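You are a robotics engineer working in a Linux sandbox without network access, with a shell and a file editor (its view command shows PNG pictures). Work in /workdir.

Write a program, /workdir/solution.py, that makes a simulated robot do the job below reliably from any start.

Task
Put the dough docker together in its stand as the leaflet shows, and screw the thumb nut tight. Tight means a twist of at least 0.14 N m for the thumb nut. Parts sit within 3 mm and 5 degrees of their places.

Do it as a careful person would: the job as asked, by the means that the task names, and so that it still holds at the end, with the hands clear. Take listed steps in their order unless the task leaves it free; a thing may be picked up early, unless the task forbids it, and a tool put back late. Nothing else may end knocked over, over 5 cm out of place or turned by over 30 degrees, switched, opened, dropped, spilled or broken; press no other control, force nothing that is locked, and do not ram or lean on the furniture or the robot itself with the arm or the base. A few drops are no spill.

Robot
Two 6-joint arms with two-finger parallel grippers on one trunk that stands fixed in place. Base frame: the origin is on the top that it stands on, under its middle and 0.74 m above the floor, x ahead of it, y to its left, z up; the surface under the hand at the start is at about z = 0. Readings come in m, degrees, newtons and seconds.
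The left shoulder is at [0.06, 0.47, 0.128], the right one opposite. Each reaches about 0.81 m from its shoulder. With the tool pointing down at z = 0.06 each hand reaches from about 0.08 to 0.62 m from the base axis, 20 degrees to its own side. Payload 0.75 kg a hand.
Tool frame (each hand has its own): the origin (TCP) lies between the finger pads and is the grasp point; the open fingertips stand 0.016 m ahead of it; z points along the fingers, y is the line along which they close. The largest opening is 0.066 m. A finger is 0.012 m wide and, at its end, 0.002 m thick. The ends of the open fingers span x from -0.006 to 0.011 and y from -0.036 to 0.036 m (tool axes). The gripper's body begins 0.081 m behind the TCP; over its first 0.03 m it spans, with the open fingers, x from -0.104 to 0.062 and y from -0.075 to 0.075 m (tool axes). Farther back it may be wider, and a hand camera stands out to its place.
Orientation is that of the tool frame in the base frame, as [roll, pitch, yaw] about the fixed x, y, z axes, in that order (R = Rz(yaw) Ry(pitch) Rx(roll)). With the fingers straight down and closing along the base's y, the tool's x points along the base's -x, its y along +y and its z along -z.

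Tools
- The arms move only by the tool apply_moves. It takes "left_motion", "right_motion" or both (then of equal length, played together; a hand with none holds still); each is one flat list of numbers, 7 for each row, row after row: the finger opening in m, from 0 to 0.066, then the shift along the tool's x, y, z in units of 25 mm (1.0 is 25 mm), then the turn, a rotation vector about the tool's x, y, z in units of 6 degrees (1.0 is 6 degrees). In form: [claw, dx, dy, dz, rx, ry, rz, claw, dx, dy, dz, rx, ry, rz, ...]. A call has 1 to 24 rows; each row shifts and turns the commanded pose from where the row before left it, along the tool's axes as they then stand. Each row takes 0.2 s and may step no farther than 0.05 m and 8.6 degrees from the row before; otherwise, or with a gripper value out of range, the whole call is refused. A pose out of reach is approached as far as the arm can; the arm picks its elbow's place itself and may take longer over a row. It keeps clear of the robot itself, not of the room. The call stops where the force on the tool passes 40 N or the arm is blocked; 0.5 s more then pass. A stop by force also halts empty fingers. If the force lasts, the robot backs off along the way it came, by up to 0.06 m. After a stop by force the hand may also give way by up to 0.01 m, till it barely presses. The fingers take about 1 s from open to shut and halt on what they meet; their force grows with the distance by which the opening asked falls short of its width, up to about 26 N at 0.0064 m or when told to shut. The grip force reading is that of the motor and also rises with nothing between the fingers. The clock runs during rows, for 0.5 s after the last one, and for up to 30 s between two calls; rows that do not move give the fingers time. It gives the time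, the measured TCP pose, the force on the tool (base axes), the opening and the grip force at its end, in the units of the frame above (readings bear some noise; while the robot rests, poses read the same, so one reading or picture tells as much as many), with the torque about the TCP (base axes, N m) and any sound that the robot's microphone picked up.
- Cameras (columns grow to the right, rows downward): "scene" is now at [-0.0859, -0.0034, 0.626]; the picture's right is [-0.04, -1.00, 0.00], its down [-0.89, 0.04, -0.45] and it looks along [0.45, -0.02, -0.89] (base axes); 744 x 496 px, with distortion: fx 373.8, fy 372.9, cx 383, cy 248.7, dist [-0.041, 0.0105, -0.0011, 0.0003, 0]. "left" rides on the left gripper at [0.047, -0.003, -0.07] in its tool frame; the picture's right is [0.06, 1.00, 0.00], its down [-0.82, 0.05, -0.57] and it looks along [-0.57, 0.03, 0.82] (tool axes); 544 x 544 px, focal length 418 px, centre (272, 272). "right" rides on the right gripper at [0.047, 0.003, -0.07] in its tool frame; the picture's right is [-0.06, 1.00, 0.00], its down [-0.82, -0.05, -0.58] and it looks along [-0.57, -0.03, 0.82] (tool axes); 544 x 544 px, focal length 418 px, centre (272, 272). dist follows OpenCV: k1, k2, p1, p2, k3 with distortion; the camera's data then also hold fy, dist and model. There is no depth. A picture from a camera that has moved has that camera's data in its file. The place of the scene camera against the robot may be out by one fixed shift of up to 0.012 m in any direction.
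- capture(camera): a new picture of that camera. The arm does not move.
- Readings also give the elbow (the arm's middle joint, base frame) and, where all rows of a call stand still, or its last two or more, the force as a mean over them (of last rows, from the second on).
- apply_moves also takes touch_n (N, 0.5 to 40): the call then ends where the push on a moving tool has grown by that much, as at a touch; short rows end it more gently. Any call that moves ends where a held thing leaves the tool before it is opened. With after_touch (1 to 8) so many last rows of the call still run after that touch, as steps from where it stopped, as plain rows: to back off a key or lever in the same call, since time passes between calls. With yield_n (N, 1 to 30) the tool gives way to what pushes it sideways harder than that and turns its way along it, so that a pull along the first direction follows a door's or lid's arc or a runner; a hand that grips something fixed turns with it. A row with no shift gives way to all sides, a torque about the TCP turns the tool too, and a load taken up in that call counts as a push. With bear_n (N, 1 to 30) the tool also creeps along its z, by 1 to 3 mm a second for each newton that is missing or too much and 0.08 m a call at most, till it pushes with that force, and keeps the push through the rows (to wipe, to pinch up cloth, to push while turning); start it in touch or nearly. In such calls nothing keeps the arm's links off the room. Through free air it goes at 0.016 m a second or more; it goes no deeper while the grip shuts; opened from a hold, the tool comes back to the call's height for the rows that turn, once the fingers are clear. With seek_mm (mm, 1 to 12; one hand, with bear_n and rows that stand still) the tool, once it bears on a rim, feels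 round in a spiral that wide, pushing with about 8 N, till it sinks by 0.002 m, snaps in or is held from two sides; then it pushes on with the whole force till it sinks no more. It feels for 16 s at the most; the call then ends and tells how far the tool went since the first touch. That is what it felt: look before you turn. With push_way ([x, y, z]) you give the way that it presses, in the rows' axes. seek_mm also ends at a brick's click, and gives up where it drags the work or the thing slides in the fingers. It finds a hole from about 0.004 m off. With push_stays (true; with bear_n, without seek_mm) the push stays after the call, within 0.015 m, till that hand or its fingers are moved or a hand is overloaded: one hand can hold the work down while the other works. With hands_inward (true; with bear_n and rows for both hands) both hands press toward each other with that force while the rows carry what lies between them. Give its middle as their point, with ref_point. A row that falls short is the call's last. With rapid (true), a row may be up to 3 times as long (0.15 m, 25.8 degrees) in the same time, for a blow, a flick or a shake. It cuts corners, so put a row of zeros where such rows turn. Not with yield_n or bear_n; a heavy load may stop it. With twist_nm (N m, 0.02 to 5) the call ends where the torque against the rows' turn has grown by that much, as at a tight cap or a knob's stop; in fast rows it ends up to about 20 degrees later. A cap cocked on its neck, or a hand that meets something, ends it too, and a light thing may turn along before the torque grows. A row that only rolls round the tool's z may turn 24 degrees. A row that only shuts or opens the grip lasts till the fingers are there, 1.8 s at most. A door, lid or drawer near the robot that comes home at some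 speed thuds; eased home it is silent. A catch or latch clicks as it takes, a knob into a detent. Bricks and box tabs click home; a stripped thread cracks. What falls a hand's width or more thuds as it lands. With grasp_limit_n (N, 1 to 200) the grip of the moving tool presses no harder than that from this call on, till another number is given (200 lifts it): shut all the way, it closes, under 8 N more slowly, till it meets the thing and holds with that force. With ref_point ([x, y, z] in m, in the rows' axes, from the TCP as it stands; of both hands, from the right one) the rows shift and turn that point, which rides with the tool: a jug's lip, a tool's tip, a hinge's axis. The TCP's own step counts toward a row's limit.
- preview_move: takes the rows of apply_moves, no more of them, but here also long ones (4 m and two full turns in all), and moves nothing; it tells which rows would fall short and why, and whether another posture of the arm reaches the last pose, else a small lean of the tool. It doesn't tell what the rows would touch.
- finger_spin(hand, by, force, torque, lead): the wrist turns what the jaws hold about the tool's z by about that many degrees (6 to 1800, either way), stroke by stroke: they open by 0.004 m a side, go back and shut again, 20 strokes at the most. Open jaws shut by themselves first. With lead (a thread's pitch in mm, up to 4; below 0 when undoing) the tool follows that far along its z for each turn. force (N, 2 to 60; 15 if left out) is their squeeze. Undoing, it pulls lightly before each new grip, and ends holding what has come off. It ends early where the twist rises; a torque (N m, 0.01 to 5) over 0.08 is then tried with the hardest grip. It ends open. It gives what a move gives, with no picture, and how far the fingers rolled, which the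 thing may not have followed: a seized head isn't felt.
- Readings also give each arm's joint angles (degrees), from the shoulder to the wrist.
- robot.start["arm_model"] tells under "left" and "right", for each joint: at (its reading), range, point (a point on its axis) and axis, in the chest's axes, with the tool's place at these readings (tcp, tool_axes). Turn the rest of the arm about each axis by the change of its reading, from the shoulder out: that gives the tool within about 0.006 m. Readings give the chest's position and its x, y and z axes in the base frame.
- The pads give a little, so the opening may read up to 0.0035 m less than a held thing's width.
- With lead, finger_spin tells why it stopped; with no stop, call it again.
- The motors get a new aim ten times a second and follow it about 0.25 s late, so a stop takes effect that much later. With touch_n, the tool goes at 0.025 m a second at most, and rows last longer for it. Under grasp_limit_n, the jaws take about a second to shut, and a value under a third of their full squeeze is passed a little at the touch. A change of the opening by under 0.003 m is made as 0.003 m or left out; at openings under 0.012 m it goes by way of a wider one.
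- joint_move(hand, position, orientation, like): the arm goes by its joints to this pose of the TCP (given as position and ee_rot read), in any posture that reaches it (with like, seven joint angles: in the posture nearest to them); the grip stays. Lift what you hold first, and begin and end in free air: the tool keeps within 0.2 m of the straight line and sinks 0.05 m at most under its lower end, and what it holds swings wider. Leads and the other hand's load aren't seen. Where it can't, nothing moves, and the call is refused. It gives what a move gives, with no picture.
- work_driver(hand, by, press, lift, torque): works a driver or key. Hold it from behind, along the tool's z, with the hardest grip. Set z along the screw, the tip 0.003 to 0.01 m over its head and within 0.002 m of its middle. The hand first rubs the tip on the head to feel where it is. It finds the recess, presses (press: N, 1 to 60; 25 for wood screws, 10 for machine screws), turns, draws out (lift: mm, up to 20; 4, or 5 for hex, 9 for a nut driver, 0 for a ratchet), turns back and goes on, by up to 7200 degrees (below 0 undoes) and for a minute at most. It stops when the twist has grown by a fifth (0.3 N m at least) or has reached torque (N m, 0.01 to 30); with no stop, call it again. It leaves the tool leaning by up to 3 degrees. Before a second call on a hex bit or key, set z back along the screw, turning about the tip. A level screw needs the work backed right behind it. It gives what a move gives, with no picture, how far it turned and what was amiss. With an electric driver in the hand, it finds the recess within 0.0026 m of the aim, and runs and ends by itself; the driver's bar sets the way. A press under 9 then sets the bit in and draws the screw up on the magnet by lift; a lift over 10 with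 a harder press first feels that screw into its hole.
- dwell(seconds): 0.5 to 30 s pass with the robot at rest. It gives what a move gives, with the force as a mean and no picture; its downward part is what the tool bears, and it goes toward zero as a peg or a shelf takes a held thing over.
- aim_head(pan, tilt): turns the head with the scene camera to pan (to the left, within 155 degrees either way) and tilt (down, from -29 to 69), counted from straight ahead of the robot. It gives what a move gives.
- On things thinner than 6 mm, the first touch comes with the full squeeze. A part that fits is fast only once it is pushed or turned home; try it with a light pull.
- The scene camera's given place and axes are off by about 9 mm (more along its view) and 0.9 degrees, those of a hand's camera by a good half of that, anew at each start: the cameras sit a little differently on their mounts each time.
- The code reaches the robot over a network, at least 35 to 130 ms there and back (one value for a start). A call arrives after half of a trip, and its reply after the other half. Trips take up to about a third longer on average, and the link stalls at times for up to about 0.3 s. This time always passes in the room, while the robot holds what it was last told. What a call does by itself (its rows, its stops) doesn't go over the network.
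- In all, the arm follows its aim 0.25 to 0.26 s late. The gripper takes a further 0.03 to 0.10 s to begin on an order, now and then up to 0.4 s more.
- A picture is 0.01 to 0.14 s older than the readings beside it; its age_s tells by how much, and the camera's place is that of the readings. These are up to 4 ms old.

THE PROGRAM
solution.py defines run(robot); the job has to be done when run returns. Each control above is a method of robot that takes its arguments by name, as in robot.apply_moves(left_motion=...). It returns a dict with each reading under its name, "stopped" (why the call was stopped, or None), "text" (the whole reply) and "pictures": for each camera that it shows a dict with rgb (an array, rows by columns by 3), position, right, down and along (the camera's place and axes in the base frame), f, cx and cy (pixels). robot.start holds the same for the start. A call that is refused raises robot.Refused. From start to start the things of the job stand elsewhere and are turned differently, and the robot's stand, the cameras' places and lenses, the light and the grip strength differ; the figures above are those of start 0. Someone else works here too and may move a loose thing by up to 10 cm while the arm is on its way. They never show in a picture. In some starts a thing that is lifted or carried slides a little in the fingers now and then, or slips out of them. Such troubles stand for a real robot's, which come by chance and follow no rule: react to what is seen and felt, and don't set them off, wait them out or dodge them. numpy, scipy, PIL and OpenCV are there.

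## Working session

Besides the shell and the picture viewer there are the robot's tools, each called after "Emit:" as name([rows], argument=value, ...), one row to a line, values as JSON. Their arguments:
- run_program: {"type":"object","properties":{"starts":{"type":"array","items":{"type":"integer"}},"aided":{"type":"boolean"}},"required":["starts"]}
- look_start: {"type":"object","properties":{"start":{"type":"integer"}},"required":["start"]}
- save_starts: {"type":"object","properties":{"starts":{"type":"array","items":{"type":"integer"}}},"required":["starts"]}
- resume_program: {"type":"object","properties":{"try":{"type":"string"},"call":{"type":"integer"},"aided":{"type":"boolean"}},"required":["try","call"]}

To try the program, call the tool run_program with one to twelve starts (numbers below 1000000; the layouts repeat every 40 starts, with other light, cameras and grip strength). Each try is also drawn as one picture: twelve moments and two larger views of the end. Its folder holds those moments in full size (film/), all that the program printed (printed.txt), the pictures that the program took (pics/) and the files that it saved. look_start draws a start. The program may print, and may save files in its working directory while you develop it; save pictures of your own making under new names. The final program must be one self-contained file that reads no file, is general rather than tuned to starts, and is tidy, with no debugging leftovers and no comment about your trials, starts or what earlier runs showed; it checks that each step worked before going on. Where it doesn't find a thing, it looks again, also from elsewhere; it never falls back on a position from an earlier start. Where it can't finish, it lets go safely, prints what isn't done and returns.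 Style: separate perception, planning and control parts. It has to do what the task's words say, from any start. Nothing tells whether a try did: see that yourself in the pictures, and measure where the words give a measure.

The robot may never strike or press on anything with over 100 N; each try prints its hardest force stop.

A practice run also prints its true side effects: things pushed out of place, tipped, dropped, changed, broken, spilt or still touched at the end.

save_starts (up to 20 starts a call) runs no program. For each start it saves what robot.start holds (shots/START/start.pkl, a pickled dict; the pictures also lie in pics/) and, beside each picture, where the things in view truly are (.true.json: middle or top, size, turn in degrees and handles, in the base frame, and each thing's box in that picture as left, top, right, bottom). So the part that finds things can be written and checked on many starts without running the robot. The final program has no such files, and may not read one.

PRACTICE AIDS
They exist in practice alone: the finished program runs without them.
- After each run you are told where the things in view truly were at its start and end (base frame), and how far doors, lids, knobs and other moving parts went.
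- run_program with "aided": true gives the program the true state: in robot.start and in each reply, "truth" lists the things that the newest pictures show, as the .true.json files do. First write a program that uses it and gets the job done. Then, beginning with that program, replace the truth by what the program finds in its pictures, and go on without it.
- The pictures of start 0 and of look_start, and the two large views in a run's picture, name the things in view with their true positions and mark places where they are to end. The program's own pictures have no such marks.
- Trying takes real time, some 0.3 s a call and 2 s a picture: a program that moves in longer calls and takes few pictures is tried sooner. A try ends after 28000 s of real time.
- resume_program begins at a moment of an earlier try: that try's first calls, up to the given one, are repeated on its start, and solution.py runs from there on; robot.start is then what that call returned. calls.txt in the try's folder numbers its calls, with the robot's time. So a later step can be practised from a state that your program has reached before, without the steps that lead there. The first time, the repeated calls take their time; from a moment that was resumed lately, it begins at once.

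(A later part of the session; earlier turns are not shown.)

```bash
cd /workdir/dev; cat src/20_kinematics.py; cat src/60_planning.py
```

```text
# =============================================================================
# The robot's build
# =============================================================================

HANDS = ("left", "right")
SHOULDER = np.array([0.06, 0.47, 0.128])            # the left one; the right is its mirror image
UPPER_ARM = np.array([0.06, 0.0, 0.3])
FOREARM = 0.3
WRIST_TO_TCP = 0.2
MIRROR = np.diag([1.0, -1.0, 1.0])
# The first joint meets the robot's body at 76.4 degrees; the second is held where the elbow stays over the table.
JOINT_LOW = np.array([-20, -36, 25, -170, 15, -170]) * DEG
JOINT_HIGH = np.array([75.6, 68, 174, 170, 124, 170]) * DEG
JOINT_LEEWAY = 0.5 * DEG                             # for small corrections to a planned posture
MAX_GAP = 0.066
MAST_LEAN = 16 * DEG
CAMERA_MOUNT = {
    "left": Pose((0.0473, -0.0028, -0.07), rot(np.array([-28.10, -26.45, 83.63]) * DEG)),
    "right": Pose((0.0473, 0.0028, -0.07), rot(np.array([-26.89, -28.53, 90.22]) * DEG)),
}
# A finger's outline as its hand camera sees it; y counts outwards from half the opening.
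FINGER_OUTLINE = np.array([[13.98, 12.28, -8.0], [9.02, 0.41, 17.7], [-0.86, -0.08, 16.53],
                           [-16.07, 4.18, -25.0]]) * MM


def chain(hand, q):
    """Joint axes, points on them, and the tool's pose."""
    swivel = rot(EZ * -q[0])
    upper = swivel @ rot(EY * q[1])
    fore = upper @ rot(EY * q[2])
    rolled = fore @ rot(EZ * -q[3])
    tool = rolled @ rot(EY * q[4]) @ rot(EZ * -q[5])
    elbow = SHOULDER + upper @ UPPER_ARM
    wrist = elbow + FOREARM * fore[:, 2]
    axes = np.array([-EZ, swivel[:, 1], swivel[:, 1], -fore[:, 2], rolled[:, 1], -tool[:, 2]])
    points = np.array([SHOULDER, SHOULDER, elbow, wrist, wrist, wrist])
    tcp = wrist + WRIST_TO_TCP * tool[:, 2]
    if hand == "right":
        return -axes @ MIRROR, points @ MIRROR, Pose(MIRROR @ tcp, MIRROR @ tool @ MIRROR)
    return axes, points, Pose(tcp, tool)


def forward(hand, q):
    return chain(hand, q)[2]


def inverse(hand, pose):
    """The elbow-up joint angles of a tool pose, or None beyond the arm's length."""
    p, R = (pose.p, pose.R) if hand == "left" else (MIRROR @ pose.p, MIRROR @ pose.R @ MIRROR)
    wrist = p - WRIST_TO_TCP * R[:, 2] - SHOULDER
    upper, offset = np.linalg.norm(UPPER_ARM), math.atan2(UPPER_ARM[0], UPPER_ARM[2])
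    cosine = (wrist @ wrist - upper ** 2 - FOREARM ** 2) / (2 * upper * FOREARM)
    if abs(cosine) > 1:
        return None
    bend = math.acos(cosine)
    swivel = math.atan2(-wrist[1], wrist[0])
    lift = (math.atan2(math.hypot(wrist[0], wrist[1]), wrist[2]) - offset
            - math.atan2(FOREARM * math.sin(bend), upper + FOREARM * cosine))
    W = (rot(EZ * -swivel) @ rot(EY * (lift + bend + offset))).T @ R
    return np.array([swivel, lift, bend + offset, -math.atan2(W[1, 2], W[0, 2]),
                     math.acos(np.clip(W[2, 2], -1, 1)), -math.atan2(W[2, 1], -W[2, 0])])


def gravity_torques(hand, q):
    """The moments of the arm's own weight about its joints, in N m."""
    axes, points, tool = chain(hand, q)
    shoulder, elbow, wrist = points[1:4]
    masses = ((0.8, 0.3 * shoulder + 0.7 * elbow, 2), (0.75, 0.4 * elbow + 0.6 * wrist, 3),
              (0.7, tool @ (-0.012, 0, -0.11), 6))
    torques = np.zeros(6)
    for mass, centre, joints in masses:
        lever = centre - points[:joints]
        torques[:joints] += 9.81 * mass * (axes[:joints, 1] * lever[:, 0] - axes[:joints, 0] * lever[:, 1])
    return torques


class ArmModel:
    """Where a hand and its camera truly are at given motor angles.

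    The errors are: six joint offsets, the camera's turn and shift on its mount,
    and how far four joints give per N m of the arm's weight.
    """

    SIGMA = np.r_[np.array([1.5, 1, 1, 3, 3, 3]) * DEG, [0.4 * DEG] * 3, [5 * MM] * 3,
                  np.array([0.3, 0.3, 1.0, 1.0]) * DEG]

    def __init__(self, hand, errors=None):
        self.hand = hand
        self.errors = np.zeros(len(self.SIGMA)) if errors is None else errors
        self.mount = CAMERA_MOUNT[hand].nudged(self.errors[6:12])

    def bend(self, q):
        return self.errors[:6] + np.r_[0, self.errors[12:16], 0] * gravity_torques(self.hand, q)

    def tool(self, q):
        return forward(self.hand, q + self.bend(q))

    def motors(self, pose, leeway=0.0):
        """The motor angles that put the tool at a pose, or None if they are out of range."""
        true = inverse(self.hand, pose)
        if true is None:
            return None
        q = true - self.bend(true - self.errors[:6])
        return q if np.all((q > JOINT_LOW - leeway) & (q < JOINT_HIGH + leeway)) else None


# =============================================================================
# Planning: what is in the way, and routes round it
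# =============================================================================

TRAVEL_MARGIN = 0.014
# Sections through a finger: z, the span in x, the span in y beyond half the opening, and a padding.
FINGER_SECTIONS = np.array([[17, -1, 9, 0, 2, 0], [9, -4, 11, 1, 5, 0.3], [0, -7, 13, 2, 9, 1], [-11, -11, 15, 3, 14, 2],
                            [-24, -16, 20, 4, 19, 3.5], [-38, -21, 26, 5, 25, 5], [-52, -24, 28, 5, 29, 6],
                            [-66, -24, 28, 2, 32, 6]]) * MM
GRIPPER_BOXES = np.array([[[-21, -75, -104], [21, 75, -81]], [[-30, -30, -140], [25, 30, -104]],
                          [[-106, -21, -142], [-30, 21, -104]], [[40, -14, -92], [62, 14, -68]]]) * MM


def box_points(low, high, spacing):
    """Points on the faces of a box."""
    axes = [np.linspace(a, b, int(math.ceil((b - a) / spacing)) + 1) for a, b in zip(low, high)]
    points = np.array(list(itertools.product(*axes)))
    return points[np.any((points == low) | (points == high), axis=1)]


def spheres(points, radius):
    return np.c_[points, np.full(len(points), radius)]


GRIPPER_BODY = np.vstack([spheres(box_points(low, high, 0.019), 0.007) for low, high in GRIPPER_BOXES]
                         + [spheres(np.outer([-0.15, -0.18, -0.205], EZ), 0.052)])


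def finger_spheres(gap):
    return np.array([(x, side * (gap / 2 + y), z, padding) for z, x0, x1, y0, y1, padding in FINGER_SECTIONS
                     for x in (x0, (x0 + x1) / 2, x1) for y in (y0, y1) for side in (-1, 1)])


def part_spheres(part):
    """Spheres along a part's outer rim."""
    radius = part.kind.height / 2
    rim = np.array([heading(a) for a in np.arange(12) * PIN_PITCH]) * (part.kind.radius - 0.8 * radius)
    return spheres(part.pose @ rim, radius)


def box(frame, low, high):
    """A solid, as its pose, its half sizes and the radius by which its upright edges are rounded off."""
    return frame @ Pose(np.add(low, high) / 2), np.subtract(high, low) / 2, 0.0


def cylinder(frame, radius, bottom, top):
    return frame @ Pose(EZ * (bottom + top) / 2), EZ * (top - bottom) / 2, radius


def part_solid(part, padding=0.0):
    half = part.kind.height / 2 + padding
    return cylinder(part.pose, part.kind.radius + padding, -half, half)


def ground_solids(survey):
    slabs = [box(survey.frame(name), (-x / 2, -y / 2, -0.02), (x / 2, y / 2, z)) for name, (x, y, z) in SLABS.items()]
    return slabs + [box(Pose(), (-2, -2, -1), (2, 2, 0))]


def axle_solids(survey, mounted):
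    """The axle and the parts on it."""
    foot = survey.frame("stand") @ Pose(AXLE_TIP * (1, 1, 0))
    tops = SHOULDER_HEIGHT + np.cumsum([kind.height for kind in mounted])
    stack = [cylinder(foot, kind.radius, 0, top) for kind, top in zip(mounted, tops)]
    return stack[-3:] + [cylinder(foot, AXLE_RADIUS, 0, AXLE_TIP[2])]


def standing_solids(survey):
    """The stand with the docker's frame, the leaflet, and the robot's mast and bases."""
    stand = survey.frame("stand")
    sheet = survey.frame("leaflet") @ Pose(R=rot(EY * math.atan2(LEAFLET_RUN, LEAFLET_HEIGHT)))
    solids = [box(stand, low, high) for low, high in STAND_BOXES]
    solids += [box(sheet, (0, -LEAFLET_WIDTH / 2, 0), (0.1, LEAFLET_WIDTH / 2, math.hypot(LEAFLET_RUN, LEAFLET_HEIGHT))),
               cylinder(Pose(), 0.046, 0, 0.08), cylinder(Pose(R=rot(EY * -MAST_LEAN)), 0.036, 0, 0.6)]
    for foot in (Pose(SHOULDER * (1, 1, 0)), Pose(SHOULDER * (1, -1, 0))):
        solids += [cylinder(foot, 0.1, 0, 0.012), cylinder(foot, 0.062, 0, 0.17)]
    return solids


class Obstacles:
    def __init__(self, solids):
        self.R = np.array([pose.R for pose, _, _ in solids])
        self.p = np.array([pose.p for pose, _, _ in solids])
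        self.half = np.array([half for _, half, _ in solids])
        self.rounding = np.array([rounding for _, _, rounding in solids])

    def distances(self, points):
        """The distance of each point from the nearest solid, below zero inside one."""
        x, y, z = np.moveaxis(np.abs((points - self.p[:, None]) @ self.R) - self.half[:, None], 2, 0)

        def joined(a, b):
            return np.hypot(np.maximum(a, 0), np.maximum(b, 0)) + np.minimum(np.maximum(a, b), 0)

        return joined(joined(x, y) - self.rounding[:, None], z).min(axis=0)

    def clearance(self, balls):
        return np.min(self.distances(balls[:, :3]) - balls[:, 3])


ARM_BASE = Obstacles([cylinder(Pose(SHOULDER * (1, 1, 0)), 0.073, 0, 0.066)])


def poses_between(start, end):
    turn = rotvec(end.R @ start.R.T)
    steps = int(max(np.linalg.norm(end.p - start.p) / 0.008, np.linalg.norm(turn) / (4 * DEG))) + 1
    return [start.nudged(np.r_[turn, end.p - start.p] * (k + 1) / steps) for k in range(steps)]


class Pilot:
    """Plans for one arm, with its fingers at one opening and perhaps a part between them."""

    def __init__(self, model, solids, gap, held=None):
        self.model, self.obstacles, self.gap = model, Obstacles(solids), gap
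        self.gripper = np.vstack([finger_spheres(gap), GRIPPER_BODY])
        self.balls = np.vstack([self.gripper, part_spheres(held)]) if held else self.gripper

    def clearance(self, q):
        _, joints, tool = chain(self.model.hand, q + self.model.bend(q))
        forearm = spheres(np.linspace(joints[2], joints[3], 8), 0.045)
        return self.obstacles.clearance(np.vstack([np.c_[tool @ self.balls[:, :3], self.balls[:, 3]], forearm]))

    def base_room(self, q):
        """Roughly how far the hand is from where the robot stops it for its own base."""
        points = forward("left", q) @ self.gripper[:, :3]
        return ARM_BASE.clearance(np.c_[points, self.gripper[:, 3] + np.where(self.gripper[:, 2] > -0.07, 0.038, 0.024)])

    def posture(self, pose, margin, leeway=0.0):
        """Motor angles for a pose that is in reach and has that much room, else None."""
        q = self.model.motors(pose, leeway)
        return q if q is not None and self.clearance(q) >= margin else None

    def line(self, start, end, margin):
        """Motor angles along a straight line between two poses, or None."""
        path = []
        for pose in poses_between(start, end):
            path.append(self.posture(pose, margin, JOINT_LEEWAY))
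            if path[-1] is None:
                return None
        return path

    def way_out(self, pose, least=0.03, margin=0.0):
        """A pose in free air that a straight line joins to a tight one, or None."""
        for length in (least, least + 0.025, least + 0.06):
            for direction in (unit(EZ - pose.axis), EZ, -pose.axis):
                free = pose.shifted(length * direction)
                if self.posture(free, TRAVEL_MARGIN) is not None and self.line(pose, free, margin):
                    return free
        return None

    def is_free(self, a, b, margin):
        """Whether the straight way between two postures keeps its margin all along."""
        sweep = np.abs(b - a) @ (0.55, 0.55, 0.45, 0.23, 0.23, 0.12) + 1e-9
        share = 0.0
        while share < 1:
            room = self.clearance(a + share * (b - a)) - margin
            if room < 0:
                return False
            share += (room + 0.006) / sweep
        return True

    def route(self, start, goal):
        """Postures that lead from one posture to another through free air, or None."""
        margin = min(TRAVEL_MARGIN, self.clearance(start), self.clearance(goal)) - 0.002

        def raised(q):
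            poses = (self.model.tool(q).shifted((-back, 0, up)) for up, back in ((0.05, 0), (0.1, 0), (0.17, 0), (0.1, 0.06)))
            postures = (self.posture(pose, TRAVEL_MARGIN) for pose in poses)
            return [[]] + [[p] for p in postures if p is not None and self.is_free(q, p, margin)]

        if self.is_free(start, goal, margin):
            return [goal]
        openings = itertools.product(raised(start), raised(goal))
        routes = [first + middle + last + [goal] for first, last in openings
                  for middle in ([], [np.r_[CROSSING[:5], start[5]]], [np.r_[CROSSING[:5], goal[5]]])]
        for route in sorted(routes, key=lambda r: sum(travel_cost(a, b) for a, b in zip([start] + r, r))):
            if all(self.is_free(a, b, margin) for a, b in zip([start] + route, route)):
                return route
        return None


CROSSING = np.array([55, -12, 92, 0, 100, 0]) * DEG      # high above the arm's own board
PARKED = np.array([35, -12, 94, 0, 98, 0]) * DEG         # out of the scene camera's way


def travel_cost(a, b):
    return np.linalg.norm((b - a) * (1, 1, 1, 0.6, 0.6, 0.4))


def joint_room(q):
    """How far the nearest joint is from its limit."""
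    return min(np.min(q - JOINT_LOW), np.min(JOINT_HIGH - q))


def facing(model, attitude, point, distance):
    """The tool pose from which its camera has a point at that distance, above the fingertips."""
    return Pose(point - attitude @ (model.mount @ (distance * unit((0, -0.25, 1)))), attitude)


def viewpoints(pilot, point, start, distance, earlier=()):
    """Postures with a clear sight of a point, from above and unlike some earlier lines of sight."""
    options = []
    for turn, lean, stretch in itertools.product(range(0, 360, 20), (-10, 5, 20, 32, 44), (1, 1.25, 1.6)):
        pose = facing(pilot.model, tool_attitude(turn * DEG, lean * DEG), point, distance * stretch)
        q, sight = pilot.model.motors(pose), pose @ pilot.model.mount.p - point
        if q is not None:
            likeness = max((max(0.0, 38 * DEG - angle_between(sight, other)) for other in earlier), default=0.0)
            options.append((awkwardness(q, start) + angle_between(sight, EZ) + 4 * likeness + stretch, q, sight))
    for _, q, sight in sorted(options, key=lambda option: option[0]):
        line = point + np.linspace(0.035, np.linalg.norm(sight), 12)[:, None] * unit(sight)
        if pilot.clearance(q) > TRAVEL_MARGIN + 0.006 and pilot.obstacles.distances(line).min() > 0.012:
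            yield q


def survey_postures(pilot, targets, start, count):
    """Widely differing postures from which the camera sees some of the targets."""
    poses = (facing(pilot.model, tool_attitude(turn * DEG, lean * DEG), target, distance)
             for target in targets for turn in range(0, 360, 40) for lean in (5, 25, 45) for distance in (0.2, 0.28))
    options = [q for q in (pilot.posture(pose, 0.04) for pose in poses) if q is not None and joint_room(q) > 2 * DEG]
    spread = np.array(options) * (1.5, 1.5, 1.5, 1, 1, 0.4)
    chosen = [int(np.argmin(np.linalg.norm(spread - spread.mean(0), axis=1)))]
    while len(chosen) < count:
        chosen.append(int(np.argmax(np.linalg.norm(spread[:, None] - spread[chosen], axis=2).min(1))))
    return sorted((options[k] for k in chosen), key=lambda q: q[5] * (1 if start[5] < 0 else -1))
```

```bash
cd /workdir/dev; cat src/65_grasps.py; cat exp/e7.py; cat t29.py
```

```text
# =============================================================================
# Planning: what is on the bench, and how to take, lay down, thread and screw
# =============================================================================

LEAST_SPOT = {WHEEL: 0.12, RING: 0.15, BUSH: 0.09, NUT: 0.03}


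class Bench:
    """What is known of the bench: the fixtures, the parts on the axle and those still lying about."""

    def __init__(self, survey):
        self.survey = survey
        self.mounted = []
        self.loose = []
        self.cloth = np.zeros((0, 3))
        self.false_spots, self.troublesome = [], []

    @property
    def stand(self):
        return self.survey.frame("stand")

    @property
    def stack_top(self):
        return SHOULDER_HEIGHT + sum(kind.height for kind in self.mounted)

    def seat(self, kind):
        """Where the next part comes to lie on the axle."""
        return self.stand @ Pose((*AXLE_TIP[:2], self.stack_top + kind.height / 2))

    def upright_solids(self):
        return standing_solids(self.survey) + axle_solids(self.survey, self.mounted)

    def solids(self, without=None, padding=0.003):
        """All that a hand has to keep off, but for any loose part at one point."""
        parts = [part_solid(part, padding) for part in self.loose
                 if without is None or np.linalg.norm((part.pose.p - without)[:2]) > part.kind.radius + 0.008]
        cloth = [cylinder(Pose(point * (1, 1, 0)), 0.018, 0, 0.02) for point in self.cloth]
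        return ground_solids(self.survey) + self.upright_solids() + parts + cloth

    def candidates(self, view, spots):
        """Those spots of a view that can be loose parts, the likeliest first."""
        upright, boards = Obstacles(self.upright_solids()), Obstacles(ground_solids(self.survey)[:2])
        likely = []
        for spot in spots:
            point = spot.pose.p
            hidden = upright.distances(np.linspace(point, view.pose.p, 120)).min() < 0.003
            known = any(kind is spot.kind and np.linalg.norm(point - other) < 0.015 for kind, other in self.false_spots)
            support = spot.support * (0.4 if boards.distances(point[None])[0] > 0.035 else 1)
            if support > LEAST_SPOT[spot.kind] and point[0] > -0.09 and abs(point[1]) < 0.5 and not hidden and not known:
                likely.append(Part(spot.kind, spot.pose, support))
        return sorted(likely, key=lambda spot: -spot.support)

    def update(self, view):
        """Take in a new picture of the scene camera."""
        self.survey.track(view)
        plan = Plan(view)
        spots = self.candidates(view, plan.parts())
        self.loose = [spot for kind in KINDS for spot in [s for s in spots if s.kind is kind][:self.still_needed(kind)]]
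        self.cloth = np.array([point for point in plan.cloth_points() if abs(point[1]) < 0.46]).reshape(-1, 3)

    def still_needed(self, kind):
        return LEAFLET_ORDER.count(kind) - self.mounted.count(kind)

    def easiest(self, kind):
        """The loose part of a kind to go for next, or None."""
        def burden(spot):
            failures = sum(np.linalg.norm((spot.pose.p - point)[:2]) < 0.02 for point in self.troublesome)
            return failures - min(spot.support, 0.2) * 4 - spot.pose.p[0]

        return min((spot for spot in self.loose if spot.kind is kind), key=burden, default=None)


PINCH = np.array([0.0035, 0.0, 0.0125])              # the point between the pads that meets a part's axis
# Leans of the fingers against a part's axis, the best first, with which it is held firmly and can be threaded.
THREADING_LEANS = {WHEEL: np.array([15, 9, 21, 3]) * DEG, NUT: np.array([12, 18, 6, 24, 30, 36]) * DEG,
                   RING: np.array([24, 30, 18, 36, 41]) * DEG, BUSH: np.array([24, 30, 18, 36, 41]) * DEG}
ALL_LEANS = np.array(sorted(range(-177, 180, 3), key=lambda lean: abs(lean - 20))) * DEG
SLANTS = np.array([0, -3.5, 3.5, -7, 7]) * DEG
STEEPEST_TOOL = -0.38                                # the least downward share of the fingers' direction


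class Visit:
    """A tight tool pose and the pose in free air from which a straight line leads to it."""

    def __init__(self, tool, free):
        self.tool, self.free = tool, free

    def resembles(self, other):
        step = self.tool.inv @ other.tool
        return np.linalg.norm(step.p) < 0.006 and np.linalg.norm(rotvec(step.R)) < 9 * DEG


def open_for(kind):
    return min(MAX_GAP, 2 * kind.radius + 0.016)


def awkwardness(q, start):
    """A cost for postures near a joint's limit or far from the present one."""
    return 0.3 * travel_cost(start, q) + max(0.0, 1 - joint_room(q) / (4 * DEG))


def visits(pilot, options, up, margin, most_rise):
    """Those of some (cost, tool, posture) that have room, once risen a little, and a way out."""
    base_rooms = (pilot.base_room(q) for _, _, q in options)
    likely = [(cost + 150 * max(0.0, 0.014 - room), tool, q) for (cost, tool, q), room in zip(options, base_rooms) if room > -0.012]
    roomy = []
    for cost, tool, q in sorted(likely, key=lambda option: option[0])[:900]:
        rise = max(0.0, margin - pilot.clearance(q)) / up[2]
        if rise < most_rise:
            roomy.append((cost + 40 * rise, tool.shifted(rise * up)))
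    for _, tool in sorted(roomy, key=lambda option: option[0]):
        free = pilot.posture(tool, margin - 0.0003) is not None and pilot.way_out(tool, margin=margin - 0.001)
        if free:
            yield Visit(tool, free)


def grasp_turns(kind, lean, slants):
    """Turns about a part's axis at which it can be pinched, each with its slant from the best one.

    A wheel is taken between two pins on each side, or by single pins where the fingers lean too far for that.
    """
    if kind is not WHEEL:
        return [(turn * DEG, 0.0) for turn in range(0, 360, 4 if len(slants) > 1 else 10)]
    first = PIN_PITCH / 2 if takes_between_pins(lean) else 0.0
    return [(first + k * PIN_PITCH + slant, slant) for k in range(12) for slant in slants]


def takes_between_pins(lean):
    return -10 * DEG < lean < 26 * DEG


def grasps(pilot, part, leans, start, slants=(0.0,), asides=(0.0,), most_rise=0.0037):
    """Ways to pinch a part across its diameter, the best first.

    They may be a little askew, or off to one side, so that a finger sweeps the part to the middle as it shuts.
    """
    options = []
    for (rank, lean), skew in itertools.product(enumerate(leans), (0.0,) if part.kind is WHEEL else 3 * np.array(slants)):
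        in_part = rot(EX * skew) @ tool_attitude(0, lean)
        for (turn, slant), aside in itertools.product(grasp_turns(part.kind, lean, slants), asides):
            attitude = part.pose.R @ rot(EZ * turn) @ in_part
            tool = Pose(part.pose.p - attitude @ (PINCH + aside * EY), attitude)
            q = pilot.model.motors(tool) if attitude[2, 2] < STEEPEST_TOOL and abs(attitude[2, 1]) < 0.6 else None
            if q is not None:
                flaws = 3 * abs(attitude[2, 1]) + 3 * abs(skew) + 6 * abs(slant) + 2 * max(0.0, -attitude[2, 0])
                options.append((0.1 * min(rank, 4) + 0.02 * rank + flaws + awkwardness(q, start), tool, q))
    up = part.pose.axis if part.tilt < 60 * DEG else EZ
    return visits(pilot, options, up, 0.0004 if part.kind is WHEEL else 0.001, most_rise)


def clear_spots(bench, model, kind, near):
    """Points on the boards with room for a part and the fingers, the handiest first."""
    spots = []
    for name in ("blue", "yellow"):
        length, width = (size / 2 - kind.radius - 0.008 for size in SLABS[name][:2])
        grid = itertools.product(np.linspace(-length, length, 13), np.linspace(-width, width, 7), [BOARD_HEIGHT])
        spots += list(bench.survey.frame(name) @ np.array(list(grid)))
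    others = Obstacles(bench.solids(without=near)[len(SLABS) + 1:])
    options = []
    for spot, room in zip(spots, others.distances(np.array(spots) + (0, 0, 0.008)) - kind.radius):
        q = inverse(model.hand, Pose(spot, tool_attitude(0, 0)))
        if q is not None and room > 0.006:
            options.append((np.linalg.norm(spot - near) - 6 * min(room, 0.025) + max(0.0, q[0] - 70 * DEG), spot))
    return [spot for _, spot in sorted(options, key=lambda option: option[0])]


def lay_downs(pilot, held, spots, start):
    """Ways to set the part in the hand down on some spots, as nearly flat as can be."""
    level = Pose(R=rot(EZ * math.atan2(held.pose.R[1, 1], held.pose.R[1, 0])))
    for tilt, spot in itertools.product(np.array([0, 15, 30, 45, 70, 90]) * DEG, spots):
        height = held.kind.radius * math.sin(tilt) + held.kind.height / 2 * math.cos(tilt)
        options = []
        for face in (Pose(),) if held.kind is NUT else (Pose(), TURNED_OVER):
            for turn, tip in itertools.product(np.arange(24) * 15 * DEG, {-tilt, tilt}):
                lying = Pose(spot + EZ * (height + 0.001), rot(EZ * turn) @ rot(EX * tip))
                tool = lying @ (held.pose @ level @ face).inv
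                q = pilot.model.motors(tool) if tool.axis[2] < STEEPEST_TOOL else None
                if q is not None:
                    options.append((awkwardness(q, start), tool, q))
        yield from itertools.islice(visits(pilot, options, EZ, 0.0015, 0.004), 3)


LOOK_HEIGHT = 0.02                                   # of a part over the axle's tip while the tip is sought
THREADING_DEPTH = 0.02


def on_tip(held, tip, attitude):
    """The tool pose in which the part in the hand just meets the axle's tip."""
    return Pose(tip + EZ * held.kind.height / 2, attitude) @ held.pose.inv


def tip_lookouts(pilot, view, held, tip, level):
    """Tool poses near one at the tip, the best first, from which the camera of a view sees it past the part in the hand."""
    body, options, chosen = Obstacles([part_solid(held)]), [], []
    for shift in itertools.product(np.arange(-9, 10) * 0.005, np.arange(-9, 10) * 0.005, [LOOK_HEIGHT]):
        seen = level.shifted(shift).inv @ tip
        in_camera = view.mount.inv @ seen
        room = min(body.distances(np.linspace(view.mount.p, seen, 40)).min(), 0.008)
        while room > 0.004 and not view.sees(view.pixels(in_camera), (room + 0.002) * view.f / in_camera[2]):
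            room -= 0.001
        if room > 0.004:
            between_fingers = unit(in_camera)[1] > unit(view.mount.inv @ held.pose.p)[1]
            options.append((np.linalg.norm(shift) - 4 * room + 0.02 * between_fingers, level.shifted(shift)))
    for _, lookout in sorted(options, key=lambda option: option[0]):
        if all(np.linalg.norm(lookout.p - other.p) > 0.012 for other in chosen) and pilot.posture(lookout, 0.006) is not None:
            chosen.append(lookout)
    return chosen[:4]


def threading_attitudes(pilot, held, tip, stand):
    """Upright attitudes in which the part in the hand can go on the axle; a wheel's pins line up with the stand."""
    options = []
    for turn in np.arange(0, 2 * math.pi - 0.01, PIN_PITCH / (1 if held.kind is WHEEL else 2)):
        attitude = stand.R @ rot(EZ * turn)
        level = on_tip(held, tip, attitude)
        poses = level, level.shifted(-THREADING_DEPTH * EZ), level.shifted(LOOK_HEIGHT * EZ)
        postures = [pilot.posture(pose, 0.008) for pose in poses]
        if all(q is not None for q in postures):
            q = postures[0]
            cramped = max(max(0.0, 1 - joint_room(p) / (3 * DEG)) for p in postures)
            options.append((2 * cramped + abs(q[3]) + 0.12 * gravity_torques(pilot.model.hand, q)[1] + 0.05 * abs(q[5]), attitude))
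    return [attitude for _, attitude in sorted(options, key=lambda option: option[0])]


def threadable_leans(pilot, kind, tip, stand):
    """Those leans of a grasp with which this arm can bring a part of a kind onto the axle."""
    in_hand = (Part(kind, Pose(PINCH, (rot(EZ * PIN_PITCH / 2) @ tool_attitude(0, lean)).T)) for lean in THREADING_LEANS[kind])
    return [lean for lean, held in zip(THREADING_LEANS[kind], in_hand) if threading_attitudes(pilot, held, tip, stand)]


NUT_GRIP = np.array([0.0, 0.0, 0.01])                # the nut's middle lies on the last joint's axis
STROKE_START, STROKE = 150 * DEG, 280 * DEG


def clockwise(hand):
    """The sign of the last joint's motion that screws the nut on."""
    return -1 if hand == "left" else 1


def screwing_pose(pilot, centre):
    """The most nearly upright tool pose at the start of a stroke round the nut, as (lean, pose), or None."""
    for lean, turn in itertools.product(np.arange(0, 9, 0.75) * DEG, range(0, 360, 15)):
        attitude = rot(heading(turn * DEG) * lean) @ tool_attitude(0, 0)
        q = inverse(pilot.model.hand, Pose(centre - attitude @ NUT_GRIP, attitude))
        if q is not None:
            attitude = attitude @ rot(EZ * (-STROKE_START - clockwise(pilot.model.hand) * q[5]))
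            tool = Pose(centre - attitude @ NUT_GRIP, attitude)
            sweep = (tool @ Pose(R=rot(EZ * angle)) for angle in np.linspace(0, STROKE, 12))
            q = pilot.model.motors(tool)
            if q is not None and joint_room(q) > 0.2 * DEG and all(pilot.posture(pose, 0.01) is not None for pose in sweep):
                return lean, tool
    return None


import re
def run(robot):
    rng=np.random.default_rng(int(abs(robot.start['left_position'][0])*1e4))
    S=Survey({});out=[];h='right';a=Arm(robot,h,S)
    def short(poses,gap):
        rows=rows_between(a.aim,poses,gap)
        try: t=robot.preview_move(right_motion=flattened(rows))['text']
        except robot.Refused as e: return -1,str(e)
        m=re.search(r'fall short: row (\d+)',t)
        return (int(m[1])-1 if m else None),t
    for fam,q6 in enumerate((30,-150,-60,120)):
        a.follow([np.array([62,-5,120,25,70,q6])*DEG]);a.synchronise();n=0
        while n<(90 if fam<2 else 30):
            if n%15==0: a.open((0.066,0.03)[(n//15)%2])
            steep=rng.uniform(22,55)*DEG;yaw=rng.uniform(-15,30)*DEG;z=np.array([-math.cos(steep)*math.cos(yaw),-math.cos(steep)*math.sin(yaw),-math.sin(steep)])
            y=unit(np.cross(z,EZ));R=np.c_[np.cross(y,z),y,z]@rot(EZ*rng.uniform(0,2*math.pi))
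            if fam<2 and abs(R[2,1])>0.5: continue
            q1=rng.uniform(68,75.5)*DEG;hz=rng.uniform(0.008,0.02)
            def at(r): return Pose(np.r_[0.06+r*math.cos(q1)+0.2*z[0],-0.47+r*math.sin(q1)+0.2*z[1],hz]-np.r_[0,0,(R@PINCH)[2]],R)
            q=inverse(h,at(0.18))
            if q is None or abs(q[5]/DEG-q6)>45 or abs(q[5])>168*DEG: continue
            rs=np.arange(0.27,0.10,-0.008);k,t=short([at(r) for r in rs],a.opening);n+=1
            if k is None or k<1: out.append((None,None,a.opening,t));continue
            fine=np.linspace(rs[k-1],rs[k],9);j,t=short([at(0.27)]+[at(r) for r in fine],a.opening)
            if j is None or j<2: out.append((None,None,a.opening,t));continue
            r=(fine[j-1]+fine[j-2])/2;out.append((inverse(h,at(r)),r,a.opening,t))
    pickle.dump((out,robot.start['arm_model']),open('prev.pkl','wb'))
from lib import *
for run in ('022_start95','022_start109','022_start114','023_start215','023_start234'):
    D=load(run);r=[r for r in D['rec'] if r['tag']=='inspect'][-1];kind=[k for k in KINDS if k.name==r['kind']][0]
    part=Part(kind,Pose(*r['pose']));S=D['S'];B=Bench(S);m=S.arms['right']
    pil=Pilot(m,B.solids(),MAX_GAP);a=MAX_GAP/2-kind.radius-0.004
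    for args in (dict(asides=(-a,a)),dict(slants=SLANTS,asides=(-a,a),most_rise=0.0055)):
        t=time.time();V=list(itertools.islice(grasps(pil,part,ALL_LEANS,PARKED,**args),3));print(run,len(V),'%.1fs'%(time.time()-t))
        for v in V:
            q=m.motors(v.tool);print('   ',(q/DEG).round(1),mm(pil.base_room(q)),mm(Pilot(m,B.solids(),0.031).base_room(q)),desc(Part(kind,v.tool.inv@part.pose)))
```

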